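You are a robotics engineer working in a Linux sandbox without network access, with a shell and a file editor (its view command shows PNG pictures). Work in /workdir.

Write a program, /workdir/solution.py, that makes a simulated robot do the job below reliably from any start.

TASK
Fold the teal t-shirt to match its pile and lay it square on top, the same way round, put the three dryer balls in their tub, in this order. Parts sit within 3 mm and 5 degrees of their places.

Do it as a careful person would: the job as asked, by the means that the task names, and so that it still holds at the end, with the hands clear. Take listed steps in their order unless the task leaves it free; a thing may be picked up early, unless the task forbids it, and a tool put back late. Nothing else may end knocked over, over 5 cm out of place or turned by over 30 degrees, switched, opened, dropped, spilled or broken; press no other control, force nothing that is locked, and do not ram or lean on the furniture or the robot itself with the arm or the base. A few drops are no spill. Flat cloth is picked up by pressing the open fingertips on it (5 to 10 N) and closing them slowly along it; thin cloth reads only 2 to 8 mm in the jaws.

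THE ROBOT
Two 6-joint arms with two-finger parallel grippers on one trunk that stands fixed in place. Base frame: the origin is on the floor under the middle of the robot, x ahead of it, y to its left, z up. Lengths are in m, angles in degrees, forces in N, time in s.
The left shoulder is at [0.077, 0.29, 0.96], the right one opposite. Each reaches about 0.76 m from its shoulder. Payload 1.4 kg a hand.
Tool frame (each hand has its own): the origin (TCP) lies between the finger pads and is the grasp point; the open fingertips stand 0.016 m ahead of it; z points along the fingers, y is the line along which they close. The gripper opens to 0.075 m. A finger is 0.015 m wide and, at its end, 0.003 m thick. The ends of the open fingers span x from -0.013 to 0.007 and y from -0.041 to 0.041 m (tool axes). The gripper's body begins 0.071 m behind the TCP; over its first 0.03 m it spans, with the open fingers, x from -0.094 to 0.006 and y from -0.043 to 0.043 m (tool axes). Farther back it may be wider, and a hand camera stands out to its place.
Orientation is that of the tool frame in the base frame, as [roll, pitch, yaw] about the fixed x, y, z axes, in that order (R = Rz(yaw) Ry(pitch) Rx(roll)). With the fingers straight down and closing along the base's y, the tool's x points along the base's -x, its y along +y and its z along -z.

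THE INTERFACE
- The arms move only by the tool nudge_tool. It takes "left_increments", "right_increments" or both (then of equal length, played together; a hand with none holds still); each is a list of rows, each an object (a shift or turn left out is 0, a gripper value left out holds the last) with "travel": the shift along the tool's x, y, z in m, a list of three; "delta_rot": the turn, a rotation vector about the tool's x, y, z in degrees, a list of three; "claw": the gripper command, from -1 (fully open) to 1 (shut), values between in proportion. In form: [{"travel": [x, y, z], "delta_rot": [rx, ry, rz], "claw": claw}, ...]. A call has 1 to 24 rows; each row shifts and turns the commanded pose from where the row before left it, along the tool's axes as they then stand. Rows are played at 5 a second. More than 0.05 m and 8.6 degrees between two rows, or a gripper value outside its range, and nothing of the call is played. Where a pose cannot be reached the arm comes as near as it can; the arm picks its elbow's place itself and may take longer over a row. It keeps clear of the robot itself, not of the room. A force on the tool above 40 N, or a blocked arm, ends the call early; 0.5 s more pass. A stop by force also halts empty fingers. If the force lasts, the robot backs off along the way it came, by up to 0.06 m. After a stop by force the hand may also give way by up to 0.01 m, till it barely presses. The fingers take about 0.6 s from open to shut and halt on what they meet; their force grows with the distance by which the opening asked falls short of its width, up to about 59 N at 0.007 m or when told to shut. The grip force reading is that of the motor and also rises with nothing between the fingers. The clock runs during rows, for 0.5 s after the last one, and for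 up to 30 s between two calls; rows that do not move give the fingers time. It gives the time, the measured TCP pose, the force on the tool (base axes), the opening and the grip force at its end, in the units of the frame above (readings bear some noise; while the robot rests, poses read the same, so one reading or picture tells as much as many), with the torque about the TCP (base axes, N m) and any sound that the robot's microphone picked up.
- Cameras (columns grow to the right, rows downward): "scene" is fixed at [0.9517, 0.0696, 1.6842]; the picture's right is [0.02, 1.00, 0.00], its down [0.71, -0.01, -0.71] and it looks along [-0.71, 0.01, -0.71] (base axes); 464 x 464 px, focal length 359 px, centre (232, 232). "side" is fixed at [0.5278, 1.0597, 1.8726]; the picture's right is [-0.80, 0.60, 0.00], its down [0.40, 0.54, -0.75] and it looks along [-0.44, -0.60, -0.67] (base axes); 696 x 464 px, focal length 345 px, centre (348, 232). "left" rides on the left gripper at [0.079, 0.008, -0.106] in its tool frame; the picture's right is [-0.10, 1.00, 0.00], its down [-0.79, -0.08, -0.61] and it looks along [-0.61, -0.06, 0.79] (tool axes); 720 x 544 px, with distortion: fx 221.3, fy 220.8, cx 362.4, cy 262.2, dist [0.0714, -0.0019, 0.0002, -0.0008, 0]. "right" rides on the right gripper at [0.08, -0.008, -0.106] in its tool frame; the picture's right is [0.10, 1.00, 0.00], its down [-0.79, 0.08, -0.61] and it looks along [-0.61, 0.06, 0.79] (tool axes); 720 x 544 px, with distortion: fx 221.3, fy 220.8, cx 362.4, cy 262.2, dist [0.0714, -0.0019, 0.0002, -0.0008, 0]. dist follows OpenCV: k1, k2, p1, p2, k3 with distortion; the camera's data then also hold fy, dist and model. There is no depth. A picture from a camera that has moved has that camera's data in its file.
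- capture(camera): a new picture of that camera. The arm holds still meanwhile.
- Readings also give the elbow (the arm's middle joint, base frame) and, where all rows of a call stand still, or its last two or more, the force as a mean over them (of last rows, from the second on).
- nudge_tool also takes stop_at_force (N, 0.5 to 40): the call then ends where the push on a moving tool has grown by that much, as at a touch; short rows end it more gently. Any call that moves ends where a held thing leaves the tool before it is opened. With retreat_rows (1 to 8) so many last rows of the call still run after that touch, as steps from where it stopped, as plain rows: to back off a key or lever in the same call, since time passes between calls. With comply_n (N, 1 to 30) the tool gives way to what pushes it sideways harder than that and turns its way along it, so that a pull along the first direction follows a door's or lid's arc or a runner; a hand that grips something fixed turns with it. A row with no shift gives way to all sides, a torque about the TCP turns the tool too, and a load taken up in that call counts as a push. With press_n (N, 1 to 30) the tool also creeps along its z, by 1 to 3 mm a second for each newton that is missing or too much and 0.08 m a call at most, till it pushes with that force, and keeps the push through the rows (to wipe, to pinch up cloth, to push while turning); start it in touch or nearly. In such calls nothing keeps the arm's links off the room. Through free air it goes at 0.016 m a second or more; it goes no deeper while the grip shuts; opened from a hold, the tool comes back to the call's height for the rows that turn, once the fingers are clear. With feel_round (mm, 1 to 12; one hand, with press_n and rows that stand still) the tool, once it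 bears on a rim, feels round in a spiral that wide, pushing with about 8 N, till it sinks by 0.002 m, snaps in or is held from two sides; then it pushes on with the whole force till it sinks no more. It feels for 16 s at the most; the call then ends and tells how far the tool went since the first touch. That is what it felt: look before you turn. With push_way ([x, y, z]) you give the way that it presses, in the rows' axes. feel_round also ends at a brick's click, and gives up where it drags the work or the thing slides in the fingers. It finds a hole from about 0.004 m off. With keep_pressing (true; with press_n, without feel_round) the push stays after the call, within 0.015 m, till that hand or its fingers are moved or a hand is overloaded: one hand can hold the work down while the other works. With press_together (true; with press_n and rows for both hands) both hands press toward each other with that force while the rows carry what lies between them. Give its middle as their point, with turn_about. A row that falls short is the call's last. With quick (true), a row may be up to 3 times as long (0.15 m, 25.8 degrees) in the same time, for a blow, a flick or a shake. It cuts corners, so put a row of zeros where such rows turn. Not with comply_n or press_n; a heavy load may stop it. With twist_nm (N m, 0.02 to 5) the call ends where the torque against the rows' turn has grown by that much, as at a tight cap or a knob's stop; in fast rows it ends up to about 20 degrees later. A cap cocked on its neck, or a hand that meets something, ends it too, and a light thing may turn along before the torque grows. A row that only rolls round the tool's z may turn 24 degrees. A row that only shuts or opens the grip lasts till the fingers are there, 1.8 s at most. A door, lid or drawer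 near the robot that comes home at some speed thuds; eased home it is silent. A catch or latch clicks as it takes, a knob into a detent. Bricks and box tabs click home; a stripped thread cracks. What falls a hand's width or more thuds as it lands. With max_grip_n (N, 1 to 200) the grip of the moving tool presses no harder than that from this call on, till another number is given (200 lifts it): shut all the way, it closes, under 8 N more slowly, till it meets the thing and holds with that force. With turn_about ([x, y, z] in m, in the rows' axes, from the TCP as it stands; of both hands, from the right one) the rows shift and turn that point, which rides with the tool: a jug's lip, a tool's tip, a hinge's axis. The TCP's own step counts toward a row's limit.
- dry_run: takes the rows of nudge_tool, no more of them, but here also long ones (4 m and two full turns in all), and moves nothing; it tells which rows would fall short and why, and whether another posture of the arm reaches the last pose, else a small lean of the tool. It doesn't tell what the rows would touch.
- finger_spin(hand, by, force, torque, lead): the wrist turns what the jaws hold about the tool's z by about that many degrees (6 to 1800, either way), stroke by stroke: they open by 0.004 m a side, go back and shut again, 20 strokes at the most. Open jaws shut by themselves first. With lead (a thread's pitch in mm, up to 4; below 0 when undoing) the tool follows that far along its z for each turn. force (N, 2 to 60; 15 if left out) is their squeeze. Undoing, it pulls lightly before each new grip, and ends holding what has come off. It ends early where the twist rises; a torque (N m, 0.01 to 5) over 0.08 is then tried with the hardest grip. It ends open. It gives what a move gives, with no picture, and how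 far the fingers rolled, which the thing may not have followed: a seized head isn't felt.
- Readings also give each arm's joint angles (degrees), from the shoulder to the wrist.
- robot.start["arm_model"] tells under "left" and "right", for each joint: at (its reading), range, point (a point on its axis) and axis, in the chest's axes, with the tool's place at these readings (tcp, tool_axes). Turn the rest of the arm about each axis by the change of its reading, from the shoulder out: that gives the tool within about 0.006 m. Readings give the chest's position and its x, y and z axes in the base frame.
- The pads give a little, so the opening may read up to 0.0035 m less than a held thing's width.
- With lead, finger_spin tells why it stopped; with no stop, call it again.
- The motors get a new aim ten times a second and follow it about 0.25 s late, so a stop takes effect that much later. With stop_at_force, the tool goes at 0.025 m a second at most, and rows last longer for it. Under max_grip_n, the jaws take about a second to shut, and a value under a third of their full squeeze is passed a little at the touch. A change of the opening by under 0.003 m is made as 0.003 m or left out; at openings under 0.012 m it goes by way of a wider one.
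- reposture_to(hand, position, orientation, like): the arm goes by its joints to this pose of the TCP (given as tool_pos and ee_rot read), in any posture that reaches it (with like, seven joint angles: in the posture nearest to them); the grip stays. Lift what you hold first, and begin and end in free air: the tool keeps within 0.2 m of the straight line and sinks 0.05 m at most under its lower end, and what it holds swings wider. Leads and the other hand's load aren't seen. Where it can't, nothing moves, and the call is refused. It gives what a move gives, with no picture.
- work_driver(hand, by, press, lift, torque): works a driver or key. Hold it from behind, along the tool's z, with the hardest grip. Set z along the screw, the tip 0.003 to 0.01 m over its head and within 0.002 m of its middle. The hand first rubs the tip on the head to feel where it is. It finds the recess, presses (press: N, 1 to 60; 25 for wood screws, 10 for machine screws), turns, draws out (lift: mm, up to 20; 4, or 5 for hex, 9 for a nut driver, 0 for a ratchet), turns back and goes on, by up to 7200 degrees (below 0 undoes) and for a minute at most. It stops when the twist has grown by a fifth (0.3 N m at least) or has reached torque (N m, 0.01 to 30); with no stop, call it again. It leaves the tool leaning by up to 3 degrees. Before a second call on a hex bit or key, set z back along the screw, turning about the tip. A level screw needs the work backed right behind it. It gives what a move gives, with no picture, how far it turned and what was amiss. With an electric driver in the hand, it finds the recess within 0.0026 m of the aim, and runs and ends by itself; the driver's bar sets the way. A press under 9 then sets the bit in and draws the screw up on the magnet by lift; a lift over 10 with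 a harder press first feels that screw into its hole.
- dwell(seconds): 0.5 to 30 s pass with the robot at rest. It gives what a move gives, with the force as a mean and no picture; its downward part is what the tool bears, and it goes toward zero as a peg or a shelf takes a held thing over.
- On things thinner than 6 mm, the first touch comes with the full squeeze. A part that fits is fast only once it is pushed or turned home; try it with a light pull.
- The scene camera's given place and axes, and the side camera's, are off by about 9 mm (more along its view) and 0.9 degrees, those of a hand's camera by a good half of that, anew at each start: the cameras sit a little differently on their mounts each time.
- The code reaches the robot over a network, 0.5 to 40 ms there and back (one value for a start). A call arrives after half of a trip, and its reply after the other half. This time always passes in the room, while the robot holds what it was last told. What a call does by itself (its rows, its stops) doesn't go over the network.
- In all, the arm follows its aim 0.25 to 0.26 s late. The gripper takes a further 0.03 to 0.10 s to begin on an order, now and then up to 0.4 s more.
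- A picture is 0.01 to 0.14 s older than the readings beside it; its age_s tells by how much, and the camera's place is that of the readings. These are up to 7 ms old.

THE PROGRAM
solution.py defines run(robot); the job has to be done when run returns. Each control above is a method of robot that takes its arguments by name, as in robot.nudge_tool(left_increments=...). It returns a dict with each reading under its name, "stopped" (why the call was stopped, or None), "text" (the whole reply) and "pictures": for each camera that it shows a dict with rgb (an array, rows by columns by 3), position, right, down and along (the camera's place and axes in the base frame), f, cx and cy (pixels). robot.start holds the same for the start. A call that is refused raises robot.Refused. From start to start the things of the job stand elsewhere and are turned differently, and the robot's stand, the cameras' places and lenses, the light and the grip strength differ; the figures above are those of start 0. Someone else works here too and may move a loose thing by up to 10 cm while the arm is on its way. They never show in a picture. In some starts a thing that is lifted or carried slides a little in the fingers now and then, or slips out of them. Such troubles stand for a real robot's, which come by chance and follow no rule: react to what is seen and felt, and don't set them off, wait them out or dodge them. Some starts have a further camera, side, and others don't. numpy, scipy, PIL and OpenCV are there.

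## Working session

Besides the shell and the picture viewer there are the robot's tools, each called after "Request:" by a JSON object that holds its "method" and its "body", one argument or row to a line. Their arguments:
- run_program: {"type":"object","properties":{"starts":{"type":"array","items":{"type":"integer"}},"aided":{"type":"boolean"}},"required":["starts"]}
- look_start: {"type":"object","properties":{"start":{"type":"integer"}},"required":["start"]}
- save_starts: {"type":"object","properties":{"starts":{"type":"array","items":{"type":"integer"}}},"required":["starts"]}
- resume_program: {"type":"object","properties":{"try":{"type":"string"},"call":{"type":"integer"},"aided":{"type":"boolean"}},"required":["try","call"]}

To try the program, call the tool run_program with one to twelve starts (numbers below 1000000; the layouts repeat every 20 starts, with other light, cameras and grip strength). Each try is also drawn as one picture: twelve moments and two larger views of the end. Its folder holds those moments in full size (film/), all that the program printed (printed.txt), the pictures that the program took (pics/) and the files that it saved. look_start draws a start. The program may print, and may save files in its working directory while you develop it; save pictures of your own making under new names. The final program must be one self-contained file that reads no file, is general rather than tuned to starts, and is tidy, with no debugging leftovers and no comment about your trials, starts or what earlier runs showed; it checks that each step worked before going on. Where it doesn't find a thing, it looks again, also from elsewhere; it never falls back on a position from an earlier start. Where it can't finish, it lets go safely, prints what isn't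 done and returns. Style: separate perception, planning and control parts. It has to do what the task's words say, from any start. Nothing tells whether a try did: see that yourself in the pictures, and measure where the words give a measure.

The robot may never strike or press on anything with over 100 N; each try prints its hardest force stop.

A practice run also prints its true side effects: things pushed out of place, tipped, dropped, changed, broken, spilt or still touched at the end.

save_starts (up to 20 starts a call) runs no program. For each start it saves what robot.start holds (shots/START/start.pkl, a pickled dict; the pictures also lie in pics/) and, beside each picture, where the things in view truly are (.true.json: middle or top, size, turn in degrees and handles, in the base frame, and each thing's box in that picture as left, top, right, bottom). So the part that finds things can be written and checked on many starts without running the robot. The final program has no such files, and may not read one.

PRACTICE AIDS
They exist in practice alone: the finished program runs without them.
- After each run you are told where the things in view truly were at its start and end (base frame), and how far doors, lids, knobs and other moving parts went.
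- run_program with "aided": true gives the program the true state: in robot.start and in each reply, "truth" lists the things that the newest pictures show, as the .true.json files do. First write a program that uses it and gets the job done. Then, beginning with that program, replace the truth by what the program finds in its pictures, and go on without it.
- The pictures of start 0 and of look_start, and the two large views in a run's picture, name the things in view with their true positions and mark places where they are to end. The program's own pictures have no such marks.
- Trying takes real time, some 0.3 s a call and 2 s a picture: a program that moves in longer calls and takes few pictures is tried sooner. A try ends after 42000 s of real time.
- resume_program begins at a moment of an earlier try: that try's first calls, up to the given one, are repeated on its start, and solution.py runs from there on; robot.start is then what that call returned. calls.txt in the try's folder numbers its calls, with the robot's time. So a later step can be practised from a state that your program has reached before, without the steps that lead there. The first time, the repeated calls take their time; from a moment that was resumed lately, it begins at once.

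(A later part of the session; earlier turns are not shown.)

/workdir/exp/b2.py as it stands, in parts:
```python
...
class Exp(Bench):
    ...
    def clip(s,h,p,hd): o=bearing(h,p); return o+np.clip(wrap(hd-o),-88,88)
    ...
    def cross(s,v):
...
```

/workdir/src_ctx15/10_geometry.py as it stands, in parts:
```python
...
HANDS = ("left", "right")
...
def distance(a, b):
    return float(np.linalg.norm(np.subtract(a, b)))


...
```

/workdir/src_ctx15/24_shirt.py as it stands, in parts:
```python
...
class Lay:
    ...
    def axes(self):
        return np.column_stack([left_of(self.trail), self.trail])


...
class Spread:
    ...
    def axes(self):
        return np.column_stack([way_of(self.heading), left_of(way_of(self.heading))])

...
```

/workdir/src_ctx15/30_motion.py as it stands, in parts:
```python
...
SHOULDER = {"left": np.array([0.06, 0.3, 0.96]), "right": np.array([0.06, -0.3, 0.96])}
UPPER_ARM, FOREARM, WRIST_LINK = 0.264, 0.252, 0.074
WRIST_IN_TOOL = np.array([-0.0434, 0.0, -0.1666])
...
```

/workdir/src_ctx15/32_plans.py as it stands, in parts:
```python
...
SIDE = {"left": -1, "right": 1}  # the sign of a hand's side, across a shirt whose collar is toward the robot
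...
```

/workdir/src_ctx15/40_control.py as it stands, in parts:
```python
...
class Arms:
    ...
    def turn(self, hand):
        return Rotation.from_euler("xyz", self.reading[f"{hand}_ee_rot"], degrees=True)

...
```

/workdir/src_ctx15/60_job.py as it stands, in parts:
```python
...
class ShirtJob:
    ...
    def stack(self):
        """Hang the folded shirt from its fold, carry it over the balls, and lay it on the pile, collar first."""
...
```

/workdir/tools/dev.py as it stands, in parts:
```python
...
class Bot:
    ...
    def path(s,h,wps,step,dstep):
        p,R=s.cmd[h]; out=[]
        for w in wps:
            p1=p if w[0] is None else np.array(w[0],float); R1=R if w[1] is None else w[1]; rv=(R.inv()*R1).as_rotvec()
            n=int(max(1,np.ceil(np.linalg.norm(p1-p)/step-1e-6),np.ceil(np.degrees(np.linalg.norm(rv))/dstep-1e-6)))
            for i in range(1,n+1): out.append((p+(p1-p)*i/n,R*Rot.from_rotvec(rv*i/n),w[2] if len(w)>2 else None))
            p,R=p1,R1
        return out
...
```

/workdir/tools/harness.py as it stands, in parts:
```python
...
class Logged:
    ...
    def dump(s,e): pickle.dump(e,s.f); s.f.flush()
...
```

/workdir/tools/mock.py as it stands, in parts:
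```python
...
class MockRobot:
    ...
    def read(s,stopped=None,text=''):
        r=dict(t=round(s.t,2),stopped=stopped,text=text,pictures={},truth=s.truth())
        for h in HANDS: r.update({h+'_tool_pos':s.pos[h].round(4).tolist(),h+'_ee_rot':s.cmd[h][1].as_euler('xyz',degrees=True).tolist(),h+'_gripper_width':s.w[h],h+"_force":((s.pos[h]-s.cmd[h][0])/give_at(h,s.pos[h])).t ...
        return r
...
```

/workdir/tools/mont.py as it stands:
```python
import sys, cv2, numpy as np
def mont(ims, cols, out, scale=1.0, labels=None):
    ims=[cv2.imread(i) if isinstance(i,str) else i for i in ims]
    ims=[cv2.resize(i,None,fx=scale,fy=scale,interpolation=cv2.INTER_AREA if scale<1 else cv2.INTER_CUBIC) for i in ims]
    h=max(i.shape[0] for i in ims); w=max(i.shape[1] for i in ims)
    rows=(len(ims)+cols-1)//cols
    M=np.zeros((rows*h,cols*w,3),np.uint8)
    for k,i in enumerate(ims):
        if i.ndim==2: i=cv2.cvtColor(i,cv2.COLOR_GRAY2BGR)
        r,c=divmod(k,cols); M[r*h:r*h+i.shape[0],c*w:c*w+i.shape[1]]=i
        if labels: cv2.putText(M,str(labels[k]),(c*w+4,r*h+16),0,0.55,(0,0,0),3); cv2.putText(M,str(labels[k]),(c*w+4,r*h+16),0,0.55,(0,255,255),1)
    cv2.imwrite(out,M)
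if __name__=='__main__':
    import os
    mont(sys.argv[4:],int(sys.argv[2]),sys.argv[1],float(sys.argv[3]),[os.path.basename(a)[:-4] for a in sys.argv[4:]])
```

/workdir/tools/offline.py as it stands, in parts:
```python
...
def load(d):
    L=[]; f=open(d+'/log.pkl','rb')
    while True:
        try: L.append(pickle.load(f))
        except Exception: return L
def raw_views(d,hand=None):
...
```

```bash
cd /workdir; cat src/22_scene.py src/24_shirt.py
```

```text
# ======================================================================================
# Perception: the table and the things on it
# ======================================================================================

WORK_AREA = Grid((0.12, -0.7), (0.9, 0.7))
BALL_RADIUS = 0.0245
BALL_HEIGHT, RIM_HEIGHT = 0.033, 0.049  # of the balls' middles and of the tub's rim, over the table


@dataclass
class Box:
    """A level rectangle: its middle, the way of its length, length, width and height above the floor."""
    middle: np.ndarray
    way: np.ndarray
    length: float
    width: float
    height: float

    def place(self, along, across):
        return self.middle + along * self.way + across * left_of(self.way)

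    def local(self, places):
        return (np.asarray(places)[..., :2] - self.middle) @ np.column_stack([self.way, left_of(self.way)])

    def corners(self, margin=0.0):
        return np.array([self.place(a * (self.length / 2 + margin), b * (self.width / 2 + margin))
                         for a, b in ((-1, -1), (-1, 1), (1, 1), (1, -1))])

    def outside(self, places):
        """How far outside the rectangle places are; below 0 inside."""
        return (np.abs(self.local(places)) - (self.length / 2, self.width / 2)).max(-1)


@dataclass
class Table:
    """The top's height, its near and left edges, where its free part ends on the right, and the board there."""
    height: float
    near: float
    left: float
    right: float
    board: np.ndarray

    def cells(self, grid):
        places = grid.points(0)
        return (places[..., 0] > self.near - 0.045) & (places[..., 1] < self.left + 0.004)


@dataclass
class Cloth:
    """A teal thing from above: the cells that it covers, those of its white print, those in sight, its height."""
    grid: Grid
    mask: np.ndarray
    printed: np.ndarray = None
    seen: np.ndarray = None
    height: float = 0.0

    @property
    def places(self):
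        return places_of(self.grid, self.mask)

    @property
    def area(self):
        return self.mask.sum() * self.grid.step ** 2

    @property
    def rim(self):
        contours = cv2.findContours(self.mask.astype(np.uint8), cv2.RETR_EXTERNAL, cv2.CHAIN_APPROX_NONE)[0]
        return self.grid.place(max(contours, key=len)[:, 0, ::-1])

    @property
    def shows_print(self):
        return self.printed.sum() * self.grid.step ** 2 > 0.0012

    def match(self, box):
        """The share of their joint area that both the cloth and the rectangle cover."""
        shape = self.grid.paint(box.corners())
        return (self.mask & shape).sum() / (self.mask | shape).sum()


def blobs(grid, mask, least_area):
    """The connected parts of a mask, largest first."""
    _, labels, stats, _ = cv2.connectedComponentsWithStats(mask.astype(np.uint8))
    order = 1 + np.argsort(-stats[1:, cv2.CC_STAT_AREA])
    return [labels == index for index in order if stats[index, cv2.CC_STAT_AREA] * grid.step ** 2 > least_area]


def morph(grid, mask, operation, radius):
    return cv2.morphologyEx(mask.astype(np.uint8), operation, grid.disc(radius)) > 0


def places_of(grid, mask):
    return grid.place(np.argwhere(mask))


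def hull_of(grid, mask):
    return grid.paint(cv2.convexHull(places_of(grid, mask).astype(np.float32))[:, 0])


def from_above(views, grid, height):
    """The views blended into one picture of a level plane, the steepest counting most; and the cells in sight."""
    points = grid.points(height)
    total, weights = np.zeros(points.shape), np.zeros(grid.shape)
    for view in views:
        rgb, shown = view.sample(points)
        steepness = (view.position[2] - height) / np.linalg.norm(points - view.position, axis=-1)
        weight = steepness ** 12 * np.minimum(ndimage.distance_transform_edt(shown) * grid.step, 0.03)
        total += rgb * weight[..., None]
        weights += weight
    return (total / np.maximum(weights, 1e-30)[..., None]).astype(np.uint8), weights > 0


def find_height(views, grid, heights, test):
    """The height at which the views agree best about what passes a colour test."""
    def discord(height):
        samples = [view.sample(grid.points(height)) for view in views]
        shown = np.sum([shown for _, shown in samples], axis=0)
        passed = np.sum([test(rgb) & shown for rgb, shown in samples], axis=0)
        return (passed * (shown - passed)).sum() / max((passed * (shown - 1)).sum(), 1) if (passed > 1).any() else 1.0

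    return float(min(heights, key=discord))


def box_along(places, way, height, trim=0.015):
    """The rectangle that places fill, its length along way; small bumps on its sides are left out."""
    axes = np.column_stack([way, left_of(way)])
    low, high = np.quantile(places @ axes, [trim, 1 - trim], axis=0)
    return Box(axes @ (low + high) / 2, np.asarray(way, float), *((high - low) / (1 - 2 * trim)), height)


def box_around(places, toward, height):
    """The smallest such rectangle whose length lies about along toward."""
    boxes = [box_along(places[::3], way_of(heading_of(toward) + turn), height) for turn in np.arange(-45.0, 45.0)]
    return min(boxes, key=lambda box: box.length * box.width)


def find_table_height(views):
    coarse = Grid((0.15, -0.7), (0.9, 0.7), 0.006)
    height = find_height(views, coarse, np.arange(0.6, 0.9, 0.02), is_wood)
    return find_height(views, coarse, height + np.arange(-0.02, 0.021, 0.004), is_wood)


def find_table(views, height):
    """The table's free part, which ends on the right at the board with the balls; None if it is not in sight."""
    grid = WORK_AREA
    rgb, seen = from_above(views, grid, height)
    bare = seen & (is_wood(rgb) | is_teal(rgb))
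    parts = blobs(grid, morph(grid, morph(grid, bare, cv2.MORPH_CLOSE, 0.004), cv2.MORPH_OPEN, 0.006), 0.2)
    if not parts:
        return None
    top = parts[0]
    near = grid.low[0] + grid.step * np.quantile(top.argmax(0)[top.any(0)], 0.2)
    rows = top[grid.cell([near + 0.1, 0])[0]:grid.cell([near + 0.5, 0])[0]]
    left = grid.low[1] + grid.step * np.median(rows.shape[1] - 1 - rows[:, ::-1].argmax(1))
    things = blobs(grid, morph(grid, seen & ~top, cv2.MORPH_OPEN, 0.02), 0.01)
    boards = [thing for thing in things if (thing & is_purple(rgb)).sum() * grid.step ** 2 > BALL_RADIUS ** 2]
    if not boards:
        return None
    board = places_of(grid, boards[0])
    return Table(height, near, left, float(np.quantile(board[:, 1], 0.99)), board.mean(0))


def find_cloths(views, height, grid=WORK_AREA, least_area=0.008, within=True, near=0.0):
    """The teal things within the given cells, largest first. What is white short of near is the floor."""
    rgb, seen = from_above(views, grid, height)
    seen = seen & within
    dyed = morph(grid, morph(grid, is_teal(rgb) & seen, cv2.MORPH_CLOSE, 0.002), cv2.MORPH_OPEN, 0.002)
    white = morph(grid, is_white(rgb) & seen, cv2.MORPH_OPEN, 0.004)
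    patches = blobs(grid, white, 0.00015)
    printed = np.zeros(grid.shape, bool)
    for patch in patches:
        rim = morph(grid, patch, cv2.MORPH_DILATE, 0.008) & ~morph(grid, patch, cv2.MORPH_DILATE, 0.004) & seen
        on_table = places_of(grid, patch)[:, 0].mean() > near + 0.01
        if on_table and rim.any() and dyed[rim].mean() > 0.4 and patch.sum() * grid.step ** 2 < 0.012:
            printed |= patch
    joined = dyed | morph(grid, dyed | printed, cv2.MORPH_CLOSE, 0.006) & morph(grid, printed, cv2.MORPH_DILATE, 0.008)
    return [Cloth(grid, ndimage.binary_fill_holes(part), printed & part, seen, height)
            for part in blobs(grid, joined, least_area)]


def find_pile(views, height):
    """The top of the pile, its length pointing from the printed fold to the collar; None if it is not in sight."""
    for cloth in find_cloths(views, height):
        if cloth.shows_print:
            box = box_around(cloth.places, cloth.places.mean(0) - places_of(cloth.grid, cloth.printed).mean(0), height)
            if cloth.match(box) > 0.88 and box.middle[1] < 0:
                return box
    return None


def find_tub(views, table):
    """The rim of the square white tub; None if it is not in sight. Its near side blends with the wall below it."""
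    grid, height = WORK_AREA, table.height + RIM_HEIGHT
    rgb, seen = from_above(views, grid, height)
    rgb = cv2.GaussianBlur(rgb, (0, 0), 1.5)
    wood = blobs(grid, morph(grid, is_wood(rgb) & seen, cv2.MORPH_OPEN, 0.006), 0.02)
    if not wood:
        return None
    red, blue = chroma(rgb)
    white = (red > -0.12) & (red < 0.3) & (blue > -0.095) & (rgb[..., 1] > 30)
    white &= seen & hull_of(grid, np.any(wood, axis=0))
    solid = morph(grid, ndimage.binary_fill_holes(white), cv2.MORPH_OPEN, 0.036)
    for part in blobs(grid, solid, 0.008):
        places = places_of(grid, morph(grid, part, cv2.MORPH_DILATE, 0.008) & white)
        rim = box_along(places[places[:, 0] > places[:, 0].max() - 0.09], np.array([1.0, 0.0]), height)
        if 0.11 < rim.width < 0.17 and distance(rim.middle, table.board) < 0.25:
            return Box(rim.place((rim.length - rim.width) / 2, 0), rim.way, rim.width, rim.width, height)
    return None


def find_balls(views, height, grid=WORK_AREA):
    """Middles of the purple balls, taken to lie at this height."""
    rgb, seen = from_above(views, grid, height)
    depth = ndimage.distance_transform_edt(morph(grid, is_purple(rgb) & seen, cv2.MORPH_CLOSE, 0.004)) * grid.step
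    depth = cv2.GaussianBlur(depth, (0, 0), 0.003 / grid.step)
    balls = []
    while depth.max() > 0.4 * BALL_RADIUS and len(balls) < 6:
        peak = grid.place(np.unravel_index(depth.argmax(), depth.shape))
        apart = np.linalg.norm(grid.points(height)[..., :2] - peak, axis=-1)
        core = depth * (apart < 0.6 * BALL_RADIUS) > 0.7 * depth.max()
        balls.append(at(places_of(grid, core).mean(0), height))
        depth[apart < 1.5 * BALL_RADIUS] = 0
    return balls


# ======================================================================================
# Perception: how the shirt lies
# ======================================================================================

# Half of a t-shirt's pattern: across from its middle line, and up from its hem.
HEM, ARMPIT, CUFF, SLEEVE_TIP = (0.178, 0.0), (0.171, 0.28), (0.211, 0.27), (0.266, 0.355)
SHOULDER_SEAM, NECK, NAPE = (0.149, 0.427), (0.06, 0.475), (0.02, 0.465)
PRINT = (0.0, 0.26)  # the middle of the picture on its front
HALF_PATTERN = np.array([HEM, ARMPIT, CUFF, SLEEVE_TIP, SHOULDER_SEAM, NECK, NAPE])
PATTERN = np.vstack([HALF_PATTERN, HALF_PATTERN[::-1] * (-1, 1)])
HEM_CORNERS = [np.array(HEM) * (side, 1) for side in (-1, 1)]
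PILE_BULGE = 0.008  # of the pile's sides beyond the rectangle of its top
PATTERN_GRID = Grid((-0.4, -0.15), (0.4, 0.6), 0.003)


def signed_depth(grid, mask):
    """How far inside the mask each cell is; below 0 outside."""
    return (ndimage.distance_transform_edt(mask) - ndimage.distance_transform_edt(~mask)) * grid.step


PATTERN_DEPTH = signed_depth(PATTERN_GRID, PATTERN_GRID.paint(PATTERN))


def pattern_depth(points):
    return PATTERN_GRID.value(PATTERN_DEPTH, points)


def shoulder_line(across):
    """The point of the pattern's upper outline that lies this far from its middle line."""
    corners = np.array([NAPE, NECK, SHOULDER_SEAM, SLEEVE_TIP])
    return np.array([across, np.interp(abs(across), *corners.T)])


@dataclass
class Lay:
    """How the shirt was put down: midway between the hands, how far apart they were, and where it trails from them."""
    middle: np.ndarray
    span: float
    trail: np.ndarray
    held: float = None  # how far above the hem the hands are thought to have held it, if both held it at one height

    @property
    def axes(self):
        return np.column_stack([left_of(self.trail), self.trail])


@dataclass
class Spread:
    """The pattern laid over the cloth. If doubled, what was beyond the line between the hands has flopped over it."""
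    lay: Lay
    origin: np.ndarray
    heading: float
    shrink: float
    doubled: bool
    overlap: float = 0.0
    doubt: float = 0.0  # what speaks against it, apart from the outline

    @property
    def axes(self):
        return np.column_stack([way_of(self.heading), left_of(way_of(self.heading))])

    def place(self, points):
        local = (np.asarray(points) - self.origin) @ self.axes
        local[..., 1] = (np.abs(local[..., 1]) if self.doubled else local[..., 1]) * self.shrink
        return self.lay.middle + local @ self.lay.axes.T

    def depth(self, local):
        """How far inside the laid pattern places are that are given in the axes of the lay."""
        ahead = pattern_depth(self.origin + local / (1, self.shrink) @ self.axes.T)
        if not self.doubled:
            return ahead
        behind = pattern_depth(self.origin + local / (1, -self.shrink) @ self.axes.T)
        return np.minimum(np.maximum(ahead, behind), local[..., 1] + 0.008)

    def way_at(self, point, way=(0.0, 1.0)):
        """Where a way on the pattern points on the table, at this point of the pattern."""
        return unit(self.place(point) - self.place(point - 0.01 * np.array(way)))

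    def outline(self):
        """The rectangle of the body, its length pointing from the hem to the collar, if it lies in one layer."""
        hem, neck = self.place((0.0, 0.0)), self.place((0.0, NECK[1]))
        return Box((hem + neck) / 2, unit(neck - hem), distance(hem, neck), 2 * HEM[0], 0.0)

    def clearance(self, point):
        """How far a point of the pattern lies clear of the other layer. At the fold the two count as one."""
        local = (np.asarray(point) - self.origin) @ self.axes
        held = distance(np.abs(local), (self.lay.span / 2, 0)) < 0.05
        if not self.doubled or held or abs(local[1]) < 0.03:
            return np.inf
        return -pattern_depth(self.origin + self.axes @ (local * (1, -1)))

    def lies_open(self):
        """Whether the body lies in one layer, along the way that the robot faces."""
        hem = self.place(HEM_CORNERS[0]) - self.place(HEM_CORNERS[1])
        return (self.overlap > 0.78 and self.outline().length > 0.25
                and np.linalg.norm(hem) > 1.8 * HEM[0] and abs(unit(hem)[1]) > 0.92)


def spread_guesses(lay):
    """The ways in which the pattern can be held by two points near its outline that are as far apart as the hands."""
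    rim = Cloth(PATTERN_GRID, PATTERN_DEPTH > 0.018).rim[::4]
    for first in rim:
        apart = np.linalg.norm(rim - first, axis=1) - min(lay.span, 0.5)
        for second in rim[(apart > -0.025) & (apart < 0.04) & (rim[:, 0] + first[0] >= -0.01)]:
            for doubled in (True, False):
                yield Spread(lay, (first + second) / 2, heading_of(second - first), 0.95, doubled)


def find_spread(cloth, lay, guesses=None):
    """The way of laying the pattern over the cloth that best fits its outline, its print and the way it was held."""
    printed = places_of(cloth.grid, cloth.printed).mean(0) if cloth.shows_print else None

    def rate(spread, local, covered):
        inside = np.clip(0.5 + spread.depth(local) / 0.015, 0, 1)
        weights = np.where(np.abs(local[:, 0]) > lay.span / 2 + 0.04, 0.5, 1.0)
        spread.overlap = (weights @ (inside * covered)) / (weights @ (inside + covered - inside * covered))
        spread.doubt = 0.0 if lay.held is None else 0.04 * (abs(spread.origin[1] - lay.held) > 0.15)
        if printed is not None:
            spread.doubt += np.clip(distance(spread.place(PRINT), printed) - 0.04, 0, 0.08)
        return spread

    def probes(step):
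        local = Grid((-0.36, -0.14), (0.36, 0.52), step).points(0)[..., :2].reshape(-1, 2)
        places = lay.middle + local @ lay.axes.T
        seen = cloth.grid.value(cloth.seen, places)
        return local[seen], cloth.grid.value(cloth.mask, places[seen]).astype(float)

    def misfit(spread):
        return spread.doubt - spread.overlap

    coarse, fine = probes(0.02), probes(0.008)
    ranked, results = sorted((rate(guess, *coarse) for guess in guesses or spread_guesses(lay)), key=misfit), []
    for best in [guess for guess in ranked if guess.doubled][:7] + [guess for guess in ranked if not guess.doubled][:4]:
        rate(best, *fine)
        for size in (2, 2, 1, 1, 1, 0.5, 0.5):
            for step in np.vstack([np.eye(4), -np.eye(4)]) * size * (0.005, 0.005, 1.5, 0.015):
                trial = Spread(lay, best.origin + step[:2], best.heading + step[2],
                               float(np.clip(best.shrink + step[3], 0.85, 1.02)), best.doubled)
                best = min(best, rate(trial, *fine), key=misfit)
        results.append(best)
    return min(results, key=misfit)


def find_flat(cloth):
    """The pattern laid over a shirt that lies in one layer, its collar toward the robot."""
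    lay = Lay(cloth.places.mean(0) - (0.24, 0), 0.64, np.array([1.0, 0.0]))
    return find_spread(cloth, lay, [Spread(lay, np.array([0.0, up]), heading, 1.0, False)
                                    for up in np.arange(0.42, 0.52, 0.02) for heading in range(165, 196, 5)])


def find_body(cloth, spread):
    """The rectangle that the body would fill if it lay in one layer, its length pointing to the collar."""
    body = Box(spread.place((0.0, NECK[1])), spread.way_at(np.array([0.0, NECK[1]])), NECK[1], 2 * HEM[0], 0.0)
    along, across = body.local(cloth.places).T
    collar = np.quantile(along[np.abs(across) < 0.09], 0.998) + 0.002
    return replace(body, middle=body.place(collar - body.length / 2, 0))


def length_of(cloth, box):
    """How long the cloth is along the middle of a rectangle."""
    along, across = box.local(cloth.places).T
    return float(np.ptp(np.quantile(along[np.abs(across) < 0.075], [0.004, 0.996])))


def find_strip(cloth, body):
    """The rectangle of a shirt whose sides are folded in, its axis running from the hem to the collar."""
    places = cloth.places
    along = body.local(places)[:, 0]
    low, high = np.quantile(along, [0.003, 0.997])
    way = unit(places[along > high - 0.15].mean(0) - places[along < low + 0.15].mean(0))
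    strip = box_along(places, way, cloth.height)
    low, high = np.quantile(strip.local(places)[:, 0], [0.003, 0.997])
    return replace(strip, middle=strip.place((low + high) / 2, 0), length=high - low + 0.004)


def side_edge(cloth, body, side, low, high):
    """How far the outline's points lie from the middle line, on one side and between two heights above the hem."""
    rim = cloth.rim
    rim = rim[cloth.grid.value(cloth.seen, rim + 0.008 * side * left_of(body.way))]
    along, across = body.local(rim).T
    up = along + body.length / 2
    return side * across[(up > low) & (up < high) & (side * across > 0.05)]


def shoulder_edge(cloth, body, side):
    """How far from the middle line the shirt ends beside the shoulder; None if that is not in sight."""
    edge = side_edge(cloth, body, side, 0.32, 0.42)
    return float(np.median(edge)) if len(edge) > 15 else None


def hem_edge(cloth, body, side):
    """How far from the middle line the shirt ends beside its hem."""
    low = body.length - length_of(cloth, body)
    return float(np.quantile(np.r_[side_edge(cloth, body, side, low + 0.015, low + 0.08), 0.05], 0.7))


def flank_edge(cloth, body, side):
    """How far from the middle line the widest part of the shirt's lower half ends."""
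    return float(np.quantile(np.r_[side_edge(cloth, body, side, 0.0, 0.2), 0.05], 0.85))


def overhangs(stack, pile):
    """How far the outline of a stack stands out beyond the pile's edges: near and right, then far and left."""
    local = pile.local(stack.rim)
    return np.array([-local.min(0), local.max(0)]) - np.array([pile.length, pile.width]) / 2 - PILE_BULGE


def find_side(cloth, place, inward, outward):
    """How far along outward the cloth's side lies from a place at its end, by the corner; None if not in sight."""
    rim = cloth.rim
    rim = rim[cloth.grid.value(cloth.seen, rim + 0.008 * outward)] - place
    side = rim[(np.abs(rim @ inward - 0.03) < 0.012) & (np.abs(rim @ outward) < 0.055)] @ outward
    return float(np.median(side)) if len(side) > 5 else None


def find_shift(before, after, cells, reach, known=0.0):
    """The cloth's shift in these cells between two sightings, beyond what is known; and the share that differs."""
    cells = cells & after.seen
    if cells.sum() < 400:
        return np.zeros(2), 0.0
    stride = 1 + cells.sum() // 1500
    places, covered = places_of(after.grid, cells)[::stride] - known, after.mask[cells][::stride]
    shifts = Grid((-reach, -reach), (reach, reach)).points(0)[..., :2].reshape(-1, 2)
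    misfits = np.array([(before.grid.value(before.mask, places - shift) != covered).mean() for shift in shifts])
    best = (misfits + 0.025 * (shifts ** 2).sum(1) / reach ** 2).argmin()
    return shifts[best], float(misfits[best])


def find_drift(before, after):
    """How far the shirt as a whole has shifted between two sightings, judged by the outline that is left unchanged."""
    band = morph(after.grid, after.mask, cv2.MORPH_GRADIENT, 0.008)
    return find_shift(before, after, band, 0.11)
```

```bash
cd /workdir; cat > /tmp/mount.py <<'E'
exec(open('tools/offline.py').read())
for st in (124,125,130):
    V=raw_views(f'runs/023_start{st}')
    for h in HANDS:
        v=[v for v in V if v.hand==h][3]
        print(st,h,v.turn.inv().apply(v.position-v.tcp).round(4),(v.turn.inv().apply(v.axes)).round(4).tolist())
import collections
C=collections.Counter()
for d in sorted(glob.glob('runs/02[0-3]_start*')):
    if not os.path.exists(d+'/log.pkl'): continue
    for e in load(d):
        if e['name']=='dry_run' and 'fall short' in str(e.get('text','')):
            C[str(e['stack'])]+=1
            if 'lay_out' in str(e['stack']): print(d,e['n'],e['stack'],e['text'][:420])
print(C)
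E
python /tmp/mount.py 2>&1 | cut -c1-640 | tail -40
```

```text
124 left [ 0.08   0.008 -0.107] [[-0.0972, 0.9952, 0.0002], [-0.7872, -0.0767, -0.6119], [-0.609, -0.0597, 0.7909]]
124 right [ 0.08  -0.009 -0.107] [[0.0979, 0.9953, -0.0012], [-0.7866, 0.0765, -0.6126], [-0.6097, 0.061, 0.7904]]
125 left [ 0.08   0.008 -0.107] [[-0.0994, 0.9951, -0.0016], [-0.7869, -0.0795, -0.6119], [-0.609, -0.0596, 0.791]]
125 right [ 0.08  -0.009 -0.106] [[0.0959, 0.9954, -0.0009], [-0.7864, 0.0752, -0.6132], [-0.6102, 0.0595, 0.79]]
130 left [ 0.08   0.008 -0.106] [[-0.0975, 0.9953, 0.0002], [-0.7864, -0.0768, -0.6128], [-0.61, -0.0599, 0.7902]]
130 right [ 0.08  -0.008 -0.107] [[0.0977, 0.9952, 0.0008], [-0.7873, 0.0778, -0.6116], [-0.6088, 0.0591, 0.7912]]
Counter({"['<module>', 'run', 'run', 'run', 'new', 'open_up', 'choose_grip', 'can_go']": 42, "['run', 'new', 'open_up', 'new', 'pinch', 'approach', 'choose_grip', 'can_go']": 26, "['fold_sides', 'new', 'fold_whole_side', 'new', 'pinch', 'approach', 'choose_grip', 'can_go']": 15, "['run', 'new', 'spread_out', 'new', 'pinch', 'approach', 'choose_grip', 'can_go']": 5, "['fold_sides', 'new', 'fold_sleeve', 'new', 'pinch', 'approach', 'choose_grip', 'can_go']": 2})
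```

```bash
cd /workdir; cat > /tmp/dry.py <<'E'
exec(open('tools/offline.py').read())
import collections,re
C=collections.Counter(); ex={}
for d in sorted(glob.glob('runs/0[12]*_start*')):
    if not os.path.exists(d+'/log.pkl'): continue
    for e in load(d):
        if e.get('name')=='dry_run' and 'fall short' in str(e.get('text','')):
            t=re.sub(r'-?\d+\.?\d*','#',e['text'])[:260]
            C[t]+=1; ex[t]=(d,e.get('stack',[])[-5:],e['text'][:700])
for t,c in C.most_common(14): print(c,ex[t],'\n')
E
python /tmp/dry.py 2>&1 | tail -60; sed -n 1,140p tools/mock.py
```

```text
99 ('runs/023_start133', ['new', 'pinch', 'approach', 'choose_grip', 'can_go'], "right hand would fall short: row 10, 11 (row 10: the arm would meet the robot's body; short by 0.051 m and 0.0 degrees; no clear posture reaches the last pose from here; it does with the tool turned by [-15.0, 0.0, -2.0] degrees about the base axes)") 

36 ('runs/023_start133', ['new', 'pinch', 'approach', 'choose_grip', 'can_go'], "right hand would fall short: row 7 (row 7: the arm would meet the robot's body; short by 0.015 m and 0.0 degrees; no clear posture reaches the last pose from here; it does with the tool turned by [-13.0, 7.0, 1.0] degrees about the base axes)") 

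12 ('runs/022_start122', ['new', 'pinch', 'approach', 'choose_grip', 'can_go'], "left hand would fall short: row 8 (row 8: the arm would meet the robot's body; short by 0.015 m and 0.0 degrees; no clear posture reaches the last pose from here; it does with the tool turned by [-13.0, 8.0, 1.0] degrees about the base axes)") 

10 ('runs/023_start132', ['new', 'pinch', 'approach', 'choose_grip', 'can_go'], "right hand would fall short: row 10, 11 (row 10: the arm would meet the robot's body; short by 0.052 m and 0.0 degrees; another posture of the arm reaches the last pose)") 

5 ('runs/023_start128', ['new', 'pinch', 'approach', 'choose_grip', 'can_go'], 'right hand would fall short: row 7 (row 7: the arm would meet the other arm; short by 0.005 m and 0.0 degrees; another posture of the arm reaches the last pose)') 

3 ('runs/013_start28', ['spread_out', 'lay_out', 'new', 'carry', 'can_go'], "left hand would fall short: row 11 (row 11: the arm would meet the robot's body; short by 0.019 m and 2.0 degrees; no clear posture reaches the last pose from here; it does with the tool turned by [-8.0, 12.0, -4.0] degrees about the base axes)\nright hand would fall short: row 11 (row 11: the arm would meet the robot's body; short by 0.018 m and 2.0 degrees; no clear posture reaches the last pose from here; it does with the tool turned by [-1.0, 15.0, -1.0] degrees about the base axes)") 

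3 ('runs/023_start130', ['new', 'pinch', 'approach', 'choose_grip', 'can_go'], 'right hand would fall short: row 7, 8, 9, 10, 11 (row 7: the arm would meet the other arm; short by 0.015 m and 1.0 degrees; no clear posture reaches the last pose from here; it does with the tool turned by [-14.0, -4.0, -1.0] degrees about the base axes)') 

2 ('runs/013_start29', ['new', 'pinch', 'approach', 'choose_grip', 'can_go'], "right hand would fall short: row 9, 10, 11 (row 9: the arm would meet the robot's body; short by 0.005 m and 0.0 degrees; another posture of the arm reaches the last pose)") 

2 ('runs/015_start44', ['new', 'pinch', 'approach', 'choose_grip', 'can_go'], "right hand would fall short: row 10 (row 10: the arm would meet the robot's body; short by 0.005 m and 0.0 degrees; another posture of the arm reaches the last pose)") 

1 ('runs/016_start63', ['new', 'hang', 'new', 'carry', 'can_go'], 'left hand would fall short: row 4 (row 4: the arm would meet the other arm; short by 0.011 m and 2.0 degrees; another posture of the arm reaches the last pose)') 

1 ('runs/022_start122', ['new', 'pinch', 'approach', 'choose_grip', 'can_go'], 'right hand would fall short: row 11 (row 11: the arm would meet the other arm; short by 0.03 m and 0.0 degrees; no clear posture reaches the last pose from here; it does with the tool turned by [11.0, 11.0, 1.0] degrees about the base axes)') 

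1 ('runs/023_start128', ['new', 'pinch', 'approach', 'choose_grip', 'can_go'], 'right hand would fall short: row 7, 8, 9, 11 (row 7: the arm would meet the other arm; short by 0.018 m and 1.0 degrees; no clear posture reaches the last pose from here; it does with the tool turned by [-15.0, 0.0, 0.0] degrees about the base axes)') 

1 ('runs/023_start130', ['new', 'pinch', 'approach', 'choose_grip', 'can_go'], 'right hand would fall short: row 7, 11 (row 7: the arm would meet the other arm; short by 0.004 m and 0.0 degrees; no clear posture reaches the last pose from here; it does with the tool turned by [15.0, 0.0, 1.0] degrees about the base axes)') 

"""Offline stand-in for the robot: kinematics, one-layer cloth, flat renderer. exec after src."""
from scipy.spatial import Delaunay
import scipy.sparse as sp
M_HALF=np.array([(0,0),(0.178,0),(0.171,0.28),(0.211,0.27),(0.266,0.355),(0.149,0.427),(0.06,0.475),(0.035,0.466),(0,0.463)])
M_POLY=np.vstack([M_HALF,(M_HALF[1:-1]*[-1,1])[::-1]])
class MockCloth:
    def __init__(s,rng):
        pts=[]
        for a,b in zip(M_POLY,np.roll(M_POLY,-1,0)):
            n=max(1,round(np.linalg.norm(b-a)/0.022)); pts+=list(a+(b-a)*np.arange(n)[:,None]/n)
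        c=M_POLY.astype(np.float32)
        for j,v in enumerate(np.arange(0.019,0.47,0.019)):
            for u in np.arange(-0.264,0.27,0.022)+0.011*(j%2):
                if cv2.pointPolygonTest(c,(u,v),True)>0.012: pts.append((u,v))
        s.uv=uv=np.array(pts); T=Delaunay(uv).simplices
        e1,e2=uv[T[:,1]]-uv[T[:,0]],uv[T[:,2]]-uv[T[:,0]]; ar=e1[:,0]*e2[:,1]-e1[:,1]*e2[:,0]
        s.T=T=T[np.array([cv2.pointPolygonTest(c,tuple(uv[t].mean(0)),True)>0 for t in T])&(ar>1e-6)]
        E={}
        for t in T:
            for i in range(3): E.setdefault(tuple(sorted((t[i],t[(i+1)%3]))),[]).append(t[(i+2)%3])
        e=np.array(list(E)); n=len(uv); s.n=n
        s.D=sp.csr_matrix((np.r_[np.ones(len(e)),-np.ones(len(e))],(np.r_[0:len(e),0:len(e)],np.r_[e[:,0],e[:,1]])),(len(e),n)); s.Dt=s.D.T.tocsr()
        s.rest=np.linalg.norm(s.D@uv,axis=1); s.k=120.; B=np.zeros((n,n))
        for (a,b),o in E.items():
            if len(o)==2:
                idx=[a,b,*o]; w=np.linalg.svd(np.vstack([uv[idx].T,np.ones(4)*0.02]))[2][-1]; B[np.ix_(idx,idx)]+=np.outer(w,w)
        s.B=sp.csr_matrix(700*B); s.pins={}
        s.v=np.zeros((n,3)); s.landed=np.zeros(n); s.t=0; s.pile=None; s.quiet=0; s.r=np.zeros((n,3))
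        s.corners=[np.linalg.norm(uv-q,axis=1).argmin() for q in ((-0.178,0),(0.178,0),(0.266,0.355),(-0.266,0.355))]; s.neck=np.linalg.norm(uv-(0,0.463),axis=1).argmin()
        m=uv[T].mean(1); s.duck=(np.hypot(m[:,0]/0.045,(m[:,1]-0.26)/0.045)<1)
    def put(s,at_,ang,up):
        q=(s.uv-[0,0.225])*[1 if up else -1,1]; w=way_of(ang); s.x=np.c_[at_+q[:,1:]*w-q[:,:1]*left_of(w),np.full(s.n,0.742)]
    def heap(s,rng,at_):
        R=Rotation.random(random_state=rng.integers(1e6)); w=way_of(rng.uniform(0,360)); q=(s.uv-[0,0.225])@np.c_[w,left_of(w)]
        s.x=np.c_[at_[0]+0.03*np.sin(q[:,0]*25),at_[1]+q[:,0],1.1+q[:,1]]; i=rng.integers(s.n); s.pins={'h':np.array([i])}; p=s.x[i].copy(); top=np.r_[at_,1.35]
        for k in range(400): s.step({'h':p+(top-p)*min(1,k/80)-[0,0,0.55*max(0,k-200)/200]})
        s.pins={}
        for k in range(60): s.step({})
        s.x[:,:2]+=at_-s.x[:,:2].mean(0)
    def factor(s): pass
    def floor(s,x):
        f=np.where((x[:,0]>0.22)&(abs(x[:,1])<0.6)&(x[:,2]>0.715),0.742,0.0)
        if s.pile is not None:
            l=abs(s.pile.local(x)); f=np.where((l[:,0]<s.pile.length/2+0.005)&(l[:,1]<s.pile.width/2+0.005)&(x[:,2]>0.76),0.783,f)
        return f
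    def step(s,targets,dt=0.01):
        s.t+=dt; n=10; h=dt/n; x=s.x; v=s.v; f=s.floor(x); pv={k:(targets[k]-x[i])/dt for k,i in s.pins.items()}
        for it in range(n):
            d=s.D@x; l=np.sqrt((d*d).sum(1))+1e-9; dv=s.D@v; rate=(dv*d).sum(1)/l
            a=-(s.Dt@(d*((3e5*np.clip(l-s.rest,-0.0006,0.01)+60*rate)/l)[:,None]))-s.B@(x+0.004*v)-1.2*v; a[:,2]-=9.81; v+=a*h
            push=np.maximum(np.minimum(f-x[:,2],0)/h-v[:,2],0); v[:,2]+=push; v[:,:2]*=np.maximum(0,1-0.7*push/(np.hypot(v[:,0],v[:,1])+1e-12))[:,None]
            for k,i in s.pins.items(): v[i]=pv[k]
            x+=v*h
        x[:,2]=np.maximum(x[:,2],f); side=(x[:,2]<0.715)&(x[:,0]>0.218); x[side,0]=0.218; v[side,0]=0; s.landed[x[:,2]>f+0.012]=s.t
class MockRobot:
    class Refused(Exception): pass
    def __init__(s,seed,state='heap',slips=()):
        s.rng=rng=np.random.default_rng(seed); s.t=0; s.awake=0; s.cloth=c=MockCloth(rng); s.warn=[]; s.film=[]; s.slips=list(slips); s.calls=0
        s.pile=c.pile=Box(np.array([rng.uniform(0.368,0.427),rng.uniform(-0.388,-0.365)]),way_of(rng.uniform(-7,8)),0.228,0.202,0.781)
        if state=='heap': c.heap(rng,np.array([0.42,0.21]))
        elif state=='packet':
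            u,v=c.uv.T.copy(); u=np.where(abs(u)>0.103,np.sign(u)*0.206-u,u); v=0.235+abs(v-0.235); w=way_of(180+rng.uniform(-4,4))
            c.x=np.c_[np.array([0.48,float(os.environ.get('PY',0.18))])+(v[:,None]-0.235)*w+u[:,None]*left_of(w),np.full(c.n,0.742)]
        elif state=='hem': c.put(np.array([0.495,0.245]),rng.uniform(-3,3),True)
        else: c.put(np.array([0.462,0.19]),180+rng.uniform(-4,4),state=='up')
        s.balls=[np.array(b) for b in ((0.55,-0.11,0.773),(0.535,-0.19,0.773),(0.47,-0.13,0.773))]; s.tub=np.array([0.675,-0.15]); s.held={}
        s.cmd={'left':[np.array([0.306,0.137,0.986]),attitude()],'right':[np.array([0.254,-0.477,0.985]),attitude()]}; s.w={h:0.075 for h in HANDS}; s.claw={h:-1 for h in HANDS}
        s.pos={h:s.cmd[h][0].copy() for h in HANDS}; s.still=9; u,v=np.meshgrid(np.arange(720)+0.5,np.arange(544)+0.5)
        K=np.array([[221.3,0,362.4],[0,220.8,262.2],[0,0,1]]); s.dist=[0.0714,-0.0019,0,0,0]
        s.flat=np.c_[cv2.undistortPoints(np.c_[u.ravel(),v.ravel()].reshape(-1,1,2),K,np.array(s.dist)).reshape(-1,2),np.ones(u.size)].astype(np.float32)
        s.start=s.read(); s.start['pictures']={h:s.render(h) for h in HANDS}
    def say(s,m):
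        if m not in [w[1] for w in s.warn[-6:]]: s.warn.append((round(s.t,1),m))
    def truth(s):
        c=s.cloth; return [dict(name='teal t-shirt',own_corners=c.x[c.corners].round(3).tolist(),neck=c.x[c.neck].round(3).tolist(),centre=c.x.mean(0).round(3).tolist(),lies_open=0,top_z=0.75)]+[dict(name='dryer ball',centre=b.tolist()) for b in s.balls]+[dict(name='folded teal t-shirt',centre=[*s.pile.middle,0.771],yaw=heading_of(s.pile.way)-90,size=[0.215,0.244,0.021])]
    def read(s,stopped=None,text=''):
        r=dict(t=round(s.t,2),stopped=stopped,text=text,pictures={},truth=s.truth())
        for h in HANDS: r.update({h+'_tool_pos':s.pos[h].round(4).tolist(),h+'_ee_rot':s.cmd[h][1].as_euler('xyz',degrees=True).tolist(),h+'_gripper_width':s.w[h],h+"_force":((s.pos[h]-s.cmd[h][0])/give_at(h,s.pos[h])).tolist(),h+'_finger_force':0,h+'_joint angles':[0]*7})
        return r
    def tip(s,h): return s.pos[h]+fingertip_offset(s.cmd[h][1].as_matrix())
    def settle(s):
        for h in HANDS:
            p,R=s.cmd[h]; s.pos[h]=p.copy(); t=s.tip(h); l=abs(s.pile.local(t)); fl=0.781 if l[0]<0.114 and l[1]<0.101 else 0.741 if t[0]>0.22 else 0
            if (fl-t[2])/give_at(h,p)>20: s.say(h+' presses hard')
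            s.pos[h][2]+=max(0,fl-t[2])
        c=s.cloth
        if len(c.pins)==2:
            g=np.linalg.norm(c.uv[c.pins['left']][:,None]-c.uv[c.pins['right']],axis=-1).min()*1.04; d=s.tip('left')-s.tip('right'); ex=np.linalg.norm(d)-g
            if ex>0: s.pos['left']-=unit(d)*ex/2; s.pos['right']+=unit(d)*ex/2
            if ex>0.05: s.say('overstretched')
        S={h:hand_spheres(s.pos[h],s.cmd[h][1].as_matrix()) for h in HANDS}; r=HAND_SPHERES[:,3]
        if (np.linalg.norm(S['left'][:,None]-S['right'],axis=-1)-r[:,None]-r).min()<0: s.say('hands meet')
        for h in HANDS:
            l=abs(s.pile.local(S[h])); fl=np.where((l[:,0]<0.13)&(l[:,1]<0.12),0.781,np.where(S[h][:,0]>0.2,0.74,0))
            if (S[h][:,2]-r<fl).any(): s.say(h+' body on table/pile')
            for i,b in enumerate(s.balls):
                if s.held.get(h)!=i and min((np.linalg.norm(S[h]-b,axis=1)-r).min(),np.linalg.norm(s.tip(h)-b)+(1 if s.w[h]>0.055 else 0))<0.025: s.say(h+' hits ball')
            o=OTHER[h]; w=S[o][-1]; el=(SHOULDER[o]+w)/2+[0,0,np.sqrt(max(0.26**2-(distance(w,SHOULDER[o])/2)**2,0))]
            arm=np.vstack([np.linspace(SHOULDER[o],el,6),np.linspace(el,w,6)])
            if (np.linalg.norm(S[h][:,None]-arm,axis=-1)-r[:,None]).min()<0.045: s.say(h+' hand meets other arm')
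            if h in s.held: s.balls[s.held[h]]=s.pos[h].copy()
    def run_for(s,secs,before=None):
        s.settle(); c=s.cloth; now={h:s.tip(h) for h in HANDS}; before=before or now; n=round(secs/0.01)
        for i in range(n):
            s.t+=0.01; s.still=0 if c.pins else s.still+0.01
            if s.still<1.0:
                s.awake+=0.01; c.step({h:before[h]+(now[h]-before[h])*(i+1)/n for h in c.pins})
        if c.pins:
            for b in s.balls:
                if np.linalg.norm(c.x-b,axis=1).min()<0.025: s.say('cloth on ball')
    def jaw(s,h,claw):
        want=(1-claw)/2*0.075; c=s.cloth; old=s.w[h]
        if want>old+0.002:
            if h in c.pins: del c.pins[h]; c.factor()
            if h in s.held: b=s.balls[s.held.pop(h)]; b[2]=0.776
            s.w[h]=want
        elif want<old and h not in c.pins and h not in s.held:
            s.w[h]=want; t=s.tip(h); j=s.cmd[h][1].apply([0,1,0]); d=c.x-t; a=d@j; side=np.linalg.norm((d-a[:,None]*j)[:,:2],axis=1)
            for i,b in enumerate(s.balls):
                if distance(b,s.pos[h])<0.018 and want<0.045: s.held[h]=i; s.w[h]=0.0485
            got=np.flatnonzero((abs(a)<old/2+0.004)&(side<0.0125)&(d[:,2]>-0.005)&(d[:,2]<0.06))
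            if want<0.004 and len(got):
                c.pins[h]=got; c.factor(); s.w[h]=0.004; s.drag={**getattr(s,'drag',{}),h:c.x[got].mean(0)}; return True
    def nudge_tool(s,left_increments=None,right_increments=None,quick=False,**o):
        rows={h:r for h,r in zip(HANDS,(left_increments,right_increments)) if r}; n={len(r) for r in rows.values()}; s.calls+=1
        if len(n)!=1 or not 1<=max(n)<=24: raise s.Refused('row count')
        for r in sum(rows.values(),[]):
            if np.linalg.norm(r.get('travel',0))>0.05*(3 if quick else 1) or np.linalg.norm(r.get('delta_rot',0))>8.6*(3 if quick else 1) or abs(r.get('claw',0))>1: raise s.Refused(f'row too long {r}')
        for i in range(max(n)):
            before={h:s.tip(h) for h in HANDS}; secs=0.2
            for h in rows:
                r=rows[h][i]; p,R=s.cmd[h]; p=p+R.apply(r.get('travel',[0,0,0])); R=R*Rotation.from_rotvec(r.get('delta_rot',[0,0,0]),degrees=True)
                if reach_margin(h,p,R.as_matrix())<-2.5: s.say(f'{h} out of reach {p.round(2)}'); s.run_for(0.5); return s.read(None,'out of reach')
                s.cmd[h]=[p,R]
                if 'claw' in r:
                    if s.jaw(h,r['claw']): before[h]=s.drag[h]
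                    if 'travel' not in r: secs=1.8 if r['claw']>0.9 else 0.8
            s.run_for(secs,before)
            if s.slips and s.awake>s.slips[0] and s.cloth.pins and min(s.pos[h][2] for h in s.cloth.pins)>0.8:
                s.slips.pop(0); h=s.rng.choice(list(s.cloth.pins)); del s.cloth.pins[h]; s.cloth.factor(); s.w[h]=0.0; s.say('SLIP '+h)
```

```bash
cd /workdir; cat > /tmp/dry2.py <<'E'
exec(open('tools/offline.py').read())
import re
def joints(hand,places,axes):
    wrist = places + axes @ WRIST_IN_TOOL - SHOULDER[hand]
    radius = np.hypot(wrist[..., 0], wrist[..., 1])
    out = np.stack([wrist[..., 0] / radius, wrist[..., 1] / radius, np.zeros_like(radius)], -1)
    side = np.cross([0, 0, 1.0], out); fingers = axes[..., 2]
    swing = np.arcsin(np.clip((fingers * side).sum(-1), -1, 1))
    pitch = np.arctan2((fingers * out).sum(-1), fingers[..., 2]) % (2 * np.pi)
    forward = radius - 0.02 - WRIST_LINK * np.sin(pitch); upward = wrist[..., 2] - WRIST_LINK * np.cos(pitch)
    span = np.hypot(forward, upward)
    elbow = np.arccos(np.clip((span ** 2 - UPPER_ARM ** 2 - FOREARM ** 2) / (2 * UPPER_ARM * FOREARM), -1, 1))
    shoulder = np.arctan2(forward, upward) - np.arctan2(FOREARM * np.sin(elbow), UPPER_ARM + FOREARM * np.cos(elbow))
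    return np.degrees([np.arctan2(out[...,1],out[...,0]),shoulder,elbow,pitch,swing])
L=load('runs/023_start133'); e=[e for e in L if e['name']=='dry_run'][0]; print({k:str(v)[:200] for k,v in e.items()})
e=[e for e in L if e['name']=='nudge_tool'][5]; print({k:str(v)[:100] for k,v in e.items()})
E
python /tmp/dry2.py; cat tools/harness.py
```

```text
{'stopped': 'None', 'text': 'every row is in reach', 'every row is in reach': '', 'truth': "[{'name': 'teal t-shirt', 'centre': [0.439, 0.22, 0.775], 'corners': [[0.477, 0.305, 0.75], [0.33, 0.288, 0.744], [0.411, 0.12, 0.746], [0.536, 0.154, 0.75]], 'top_z': 0.868, 'own_corners': [[0.358, 0", 'name': 'dry_run', 'args': "{'left_increments': [{'travel': [-0.013760717748498645, 0.016272839582813645, 0.040175175101137], 'delta_rot': [-1.7014178556835393, 2.946942170948778, -14.933152866301633]}, {'travel': [-0.0193685751", 'real': '0.9672086238861084', 'n': '25', 'stack': "['run', 'new', 'open_up', 'new', 'pinch', 'approach', 'choose_grip', 'can_go']"}
{'stopped': 'None', 'text': 't: 9.7\nleft_tool_pos: [0.4003, 0.4367, 0.7746]\nleft_ee_rot: [179.8, 8.2, -158.2]\nleft_force: [-0.2, ', 't': '9.7', 'left_tool_pos': '[0.4003, 0.4367, 0.7746]', 'left_ee_rot': '[179.8, 8.2, -158.2]', 'left_force': '[-0.2, 0.2, 1.1]', 'left_moment': '[-0.03, 0.1, 0.01]', 'left_gripper_width': '0.0203', 'left_finger_force': '0.0', 'left_joint angles': '[-21.8, 36.3, 0.0, 105.0, 30.5, 90.2, 0.0]', 'left_elbow': '[0.224, 0.3649, 1.173]', 'right_tool_pos': '[0.3842, -0.3833, 0.8038]', 'right_ee_rot': '[179.6, 8.2, 165.6]', 'right_force': '[-1.9, -0.3, 1.9]', 'right_moment': '[0.03, 0.06, 0.0]', 'right_gripper_width': '0.0199', 'right_finger_force': '0.0', 'right_joint angles': '[-14.6, 26.9, 0.0, 112.7, 32.3, 89.6, -0.1]', 'right_elbow': '[0.1949, -0.3351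, 1.195]', "left joints allow a turn about the tool's z of": '[120.0, -120.0]', "right joints allow a turn about the tool's z of": '[120.0, -120.0]', 'chest position': '[0.0001, 0.0, 0.9599]', 'chest axes': '[[1.0, 0.0, 0.0], [0.0, 1.0, 0.0], [0.0, 0.0, 1.0]]', 'truth': "[{'name': 'teal t-shirt', 'centre': [0.439, 0.22, 0.775], 'corners': [[0.477, 0.305, 0.75], [0.33, 0", 'name': 'nudge_tool', 'args': "{'left_increments': [{'travel': [0.0009742117067204599, 0.0, 0.0069318764811909985], 'delta_rot': [0", 'real': '3.2482357025146484', 'n': '12', 'stack': "['run', 'run', 'new', 'survey', 'feel_heights', 'move', 'send', 'call']"}
import os, sys, time, pickle, traceback
class Late(BaseException): pass
class Logged:
    "records every call in log.pkl"
    def __init__(s,robot,minutes=None):
        s.robot=robot; s.start=robot.start; s.Refused=robot.Refused; s.n=0; s.t0=time.time(); s.minutes=minutes
        s.truth=robot.start.get('truth'); s.now=robot.start.get('t',0); s.f=open('log.pkl','wb'); s.txt=open('notes.txt','w')
        tag=os.path.basename(os.getcwd()); s.number=int(tag.split('start')[1].split('_')[0]) if 'start' in tag else 0
        s.dump({'name':'start',**{a:b for a,b in robot.start.items() if a!='pictures'}})
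    def dump(s,e): pickle.dump(e,s.f); s.f.flush()
    def note(s,*a): s.txt.write(' '.join(map(str,(f'{s.n} t={s.now:.0f}',*a)))+'\n'); s.txt.flush()
    def thing(s,name): return [t for t in s.truth if t['name']==name]
    def __getattr__(s,name):
        def call(**k):
            if s.minutes and time.time()-s.t0>60*s.minutes: s.minutes=None; raise Late()
            t=time.time(); r=getattr(s.robot,name)(**k); s.n+=1
            e={a:b for a,b in r.items() if a!='pictures'}; f=sys._getframe(1); st=[]
            while f and len(st)<8: st.append(f.f_code.co_name); f=f.f_back
            e.update(name=name,args=k,real=time.time()-t,n=s.n,stack=st[::-1])
            if name=='capture': e['cam']={a:b for a,b in r['pictures'][k['camera']].items() if a!='rgb'}
            if r.get('truth'): s.truth=r['truth']
            s.now=r.get('t',s.now); s.dump(e); return r
        return call
```

```bash
cd /workdir; cat >> /tmp/dry2.py <<'E'
rows=[]
for d in sorted(glob.glob('runs/0[12]*_start*')):
    if not os.path.exists(d+'/log.pkl'): continue
    cmd=None
    for e in load(d):
        if cmd is None:
            if 'left_tool_pos' in e: cmd={h:[np.array(e[h+'_tool_pos']),Rotation.from_euler('xyz',e[h+'_ee_rot'],degrees=True)] for h in HANDS}
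            if e.get('name')=='start': continue
        if cmd is None: continue
        if e.get('name') in('nudge_tool','dry_run'):
            for h in HANDS:
                R=e['args'].get(h+'_increments')
                if not R: continue
                p,T=cmd[h]; P=[];A=[]
                for r in R:
                    p=p+T.apply(r.get('travel',[0,0,0])); T=T*Rotation.from_rotvec(r.get('delta_rot',[0,0,0]),degrees=True); P.append(p);A.append(T.as_matrix())
                if e['name']=='nudge_tool':
                    cmd[h]=[p,T]
                    if e['stopped'] or 'out of reach' in e['text'] or distance(p,e[h+'_tool_pos'])>0.06: cmd[h]=[np.array(e[h+'_tool_pos']),Rotation.from_euler('xyz',e[h+'_ee_rot'],degrees=True)]
                else:
                    J=joints(h,np.array(P),np.array(A)); J[0]*=-SIDE[h]
                    m=re.search(h+r" hand would fall short: row (\d+).*?\(row \d+: ([^;]*);",e['text'])
                    if m:
                        k=int(m[1])-1
                        if 'body' in m[2]: rows.append((1,d,h,e.get('stack',[])[-4:],J[:,k],P[k]))
                    else:
                        k=J[1].argmax(); rows.append((0,d,h,e.get('stack',[])[-4:],J[:,k],P[k]))
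        elif e.get('name')=='reposture_to':
            h=e['args']['hand']; cmd[h]=[np.array(e['args']['position']),Rotation.from_euler('xyz',e['args']['orientation'],degrees=True)]
pickle.dump(rows,open('/tmp/rows.pkl','wb'))
import matplotlib; matplotlib.use('Agg'); import matplotlib.pyplot as plt
plt.figure(figsize=(11,7))
for bad,c in((0,'g'),(1,'r')):
    X=np.array([r[4] for r in rows if r[0]==bad]); plt.plot(X[:,0],X[:,1],c+'.',ms=4)
X=np.array([r[4] for r in rows if 'lay_out' in r[3] and not r[0]]); plt.plot(X[:,0],X[:,1],'b.',ms=3)
plt.ylim(50,125); plt.grid(); plt.xlabel('yaw outward'); plt.ylabel('shoulder'); plt.savefig('/tmp/m.png')
for r in rows:
    if r[0] and 'lay_out' in r[3]: print(r)
E
python /tmp/dry2.py | tail -8 | cut -c1-300
```

```text
{'stopped': 'None', 'text': 'every row is in reach', 'every row is in reach': '', 'truth': "[{'name': 'teal t-shirt', 'centre': [0.439, 0.22, 0.775], 'corners': [[0.477, 0.305, 0.75], [0.33, 0.288, 0.744], [0.411, 0.12, 0.746], [0.536, 0.154, 0.75]], 'top_z': 0.868, 'own_corners': [[0.358, 0", 'name
{'stopped': 'None', 'text': 't: 9.7\nleft_tool_pos: [0.4003, 0.4367, 0.7746]\nleft_ee_rot: [179.8, 8.2, -158.2]\nleft_force: [-0.2, ', 't': '9.7', 'left_tool_pos': '[0.4003, 0.4367, 0.7746]', 'left_ee_rot': '[179.8, 8.2, -158.2]', 'left_force': '[-0.2, 0.2, 1.1]', 'left_moment': '[-0.03, 0.1, 0.01]'Traceback (most recent call last):
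  File "/tmp/dry2.py", line 47, in <module>
    import matplotlib; matplotlib.use('Agg'); import matplotlib.pyplot as plt
    ^^^^^^^^^^^^^^^^^
ModuleNotFoundError: No module named 'matplotlib'
```

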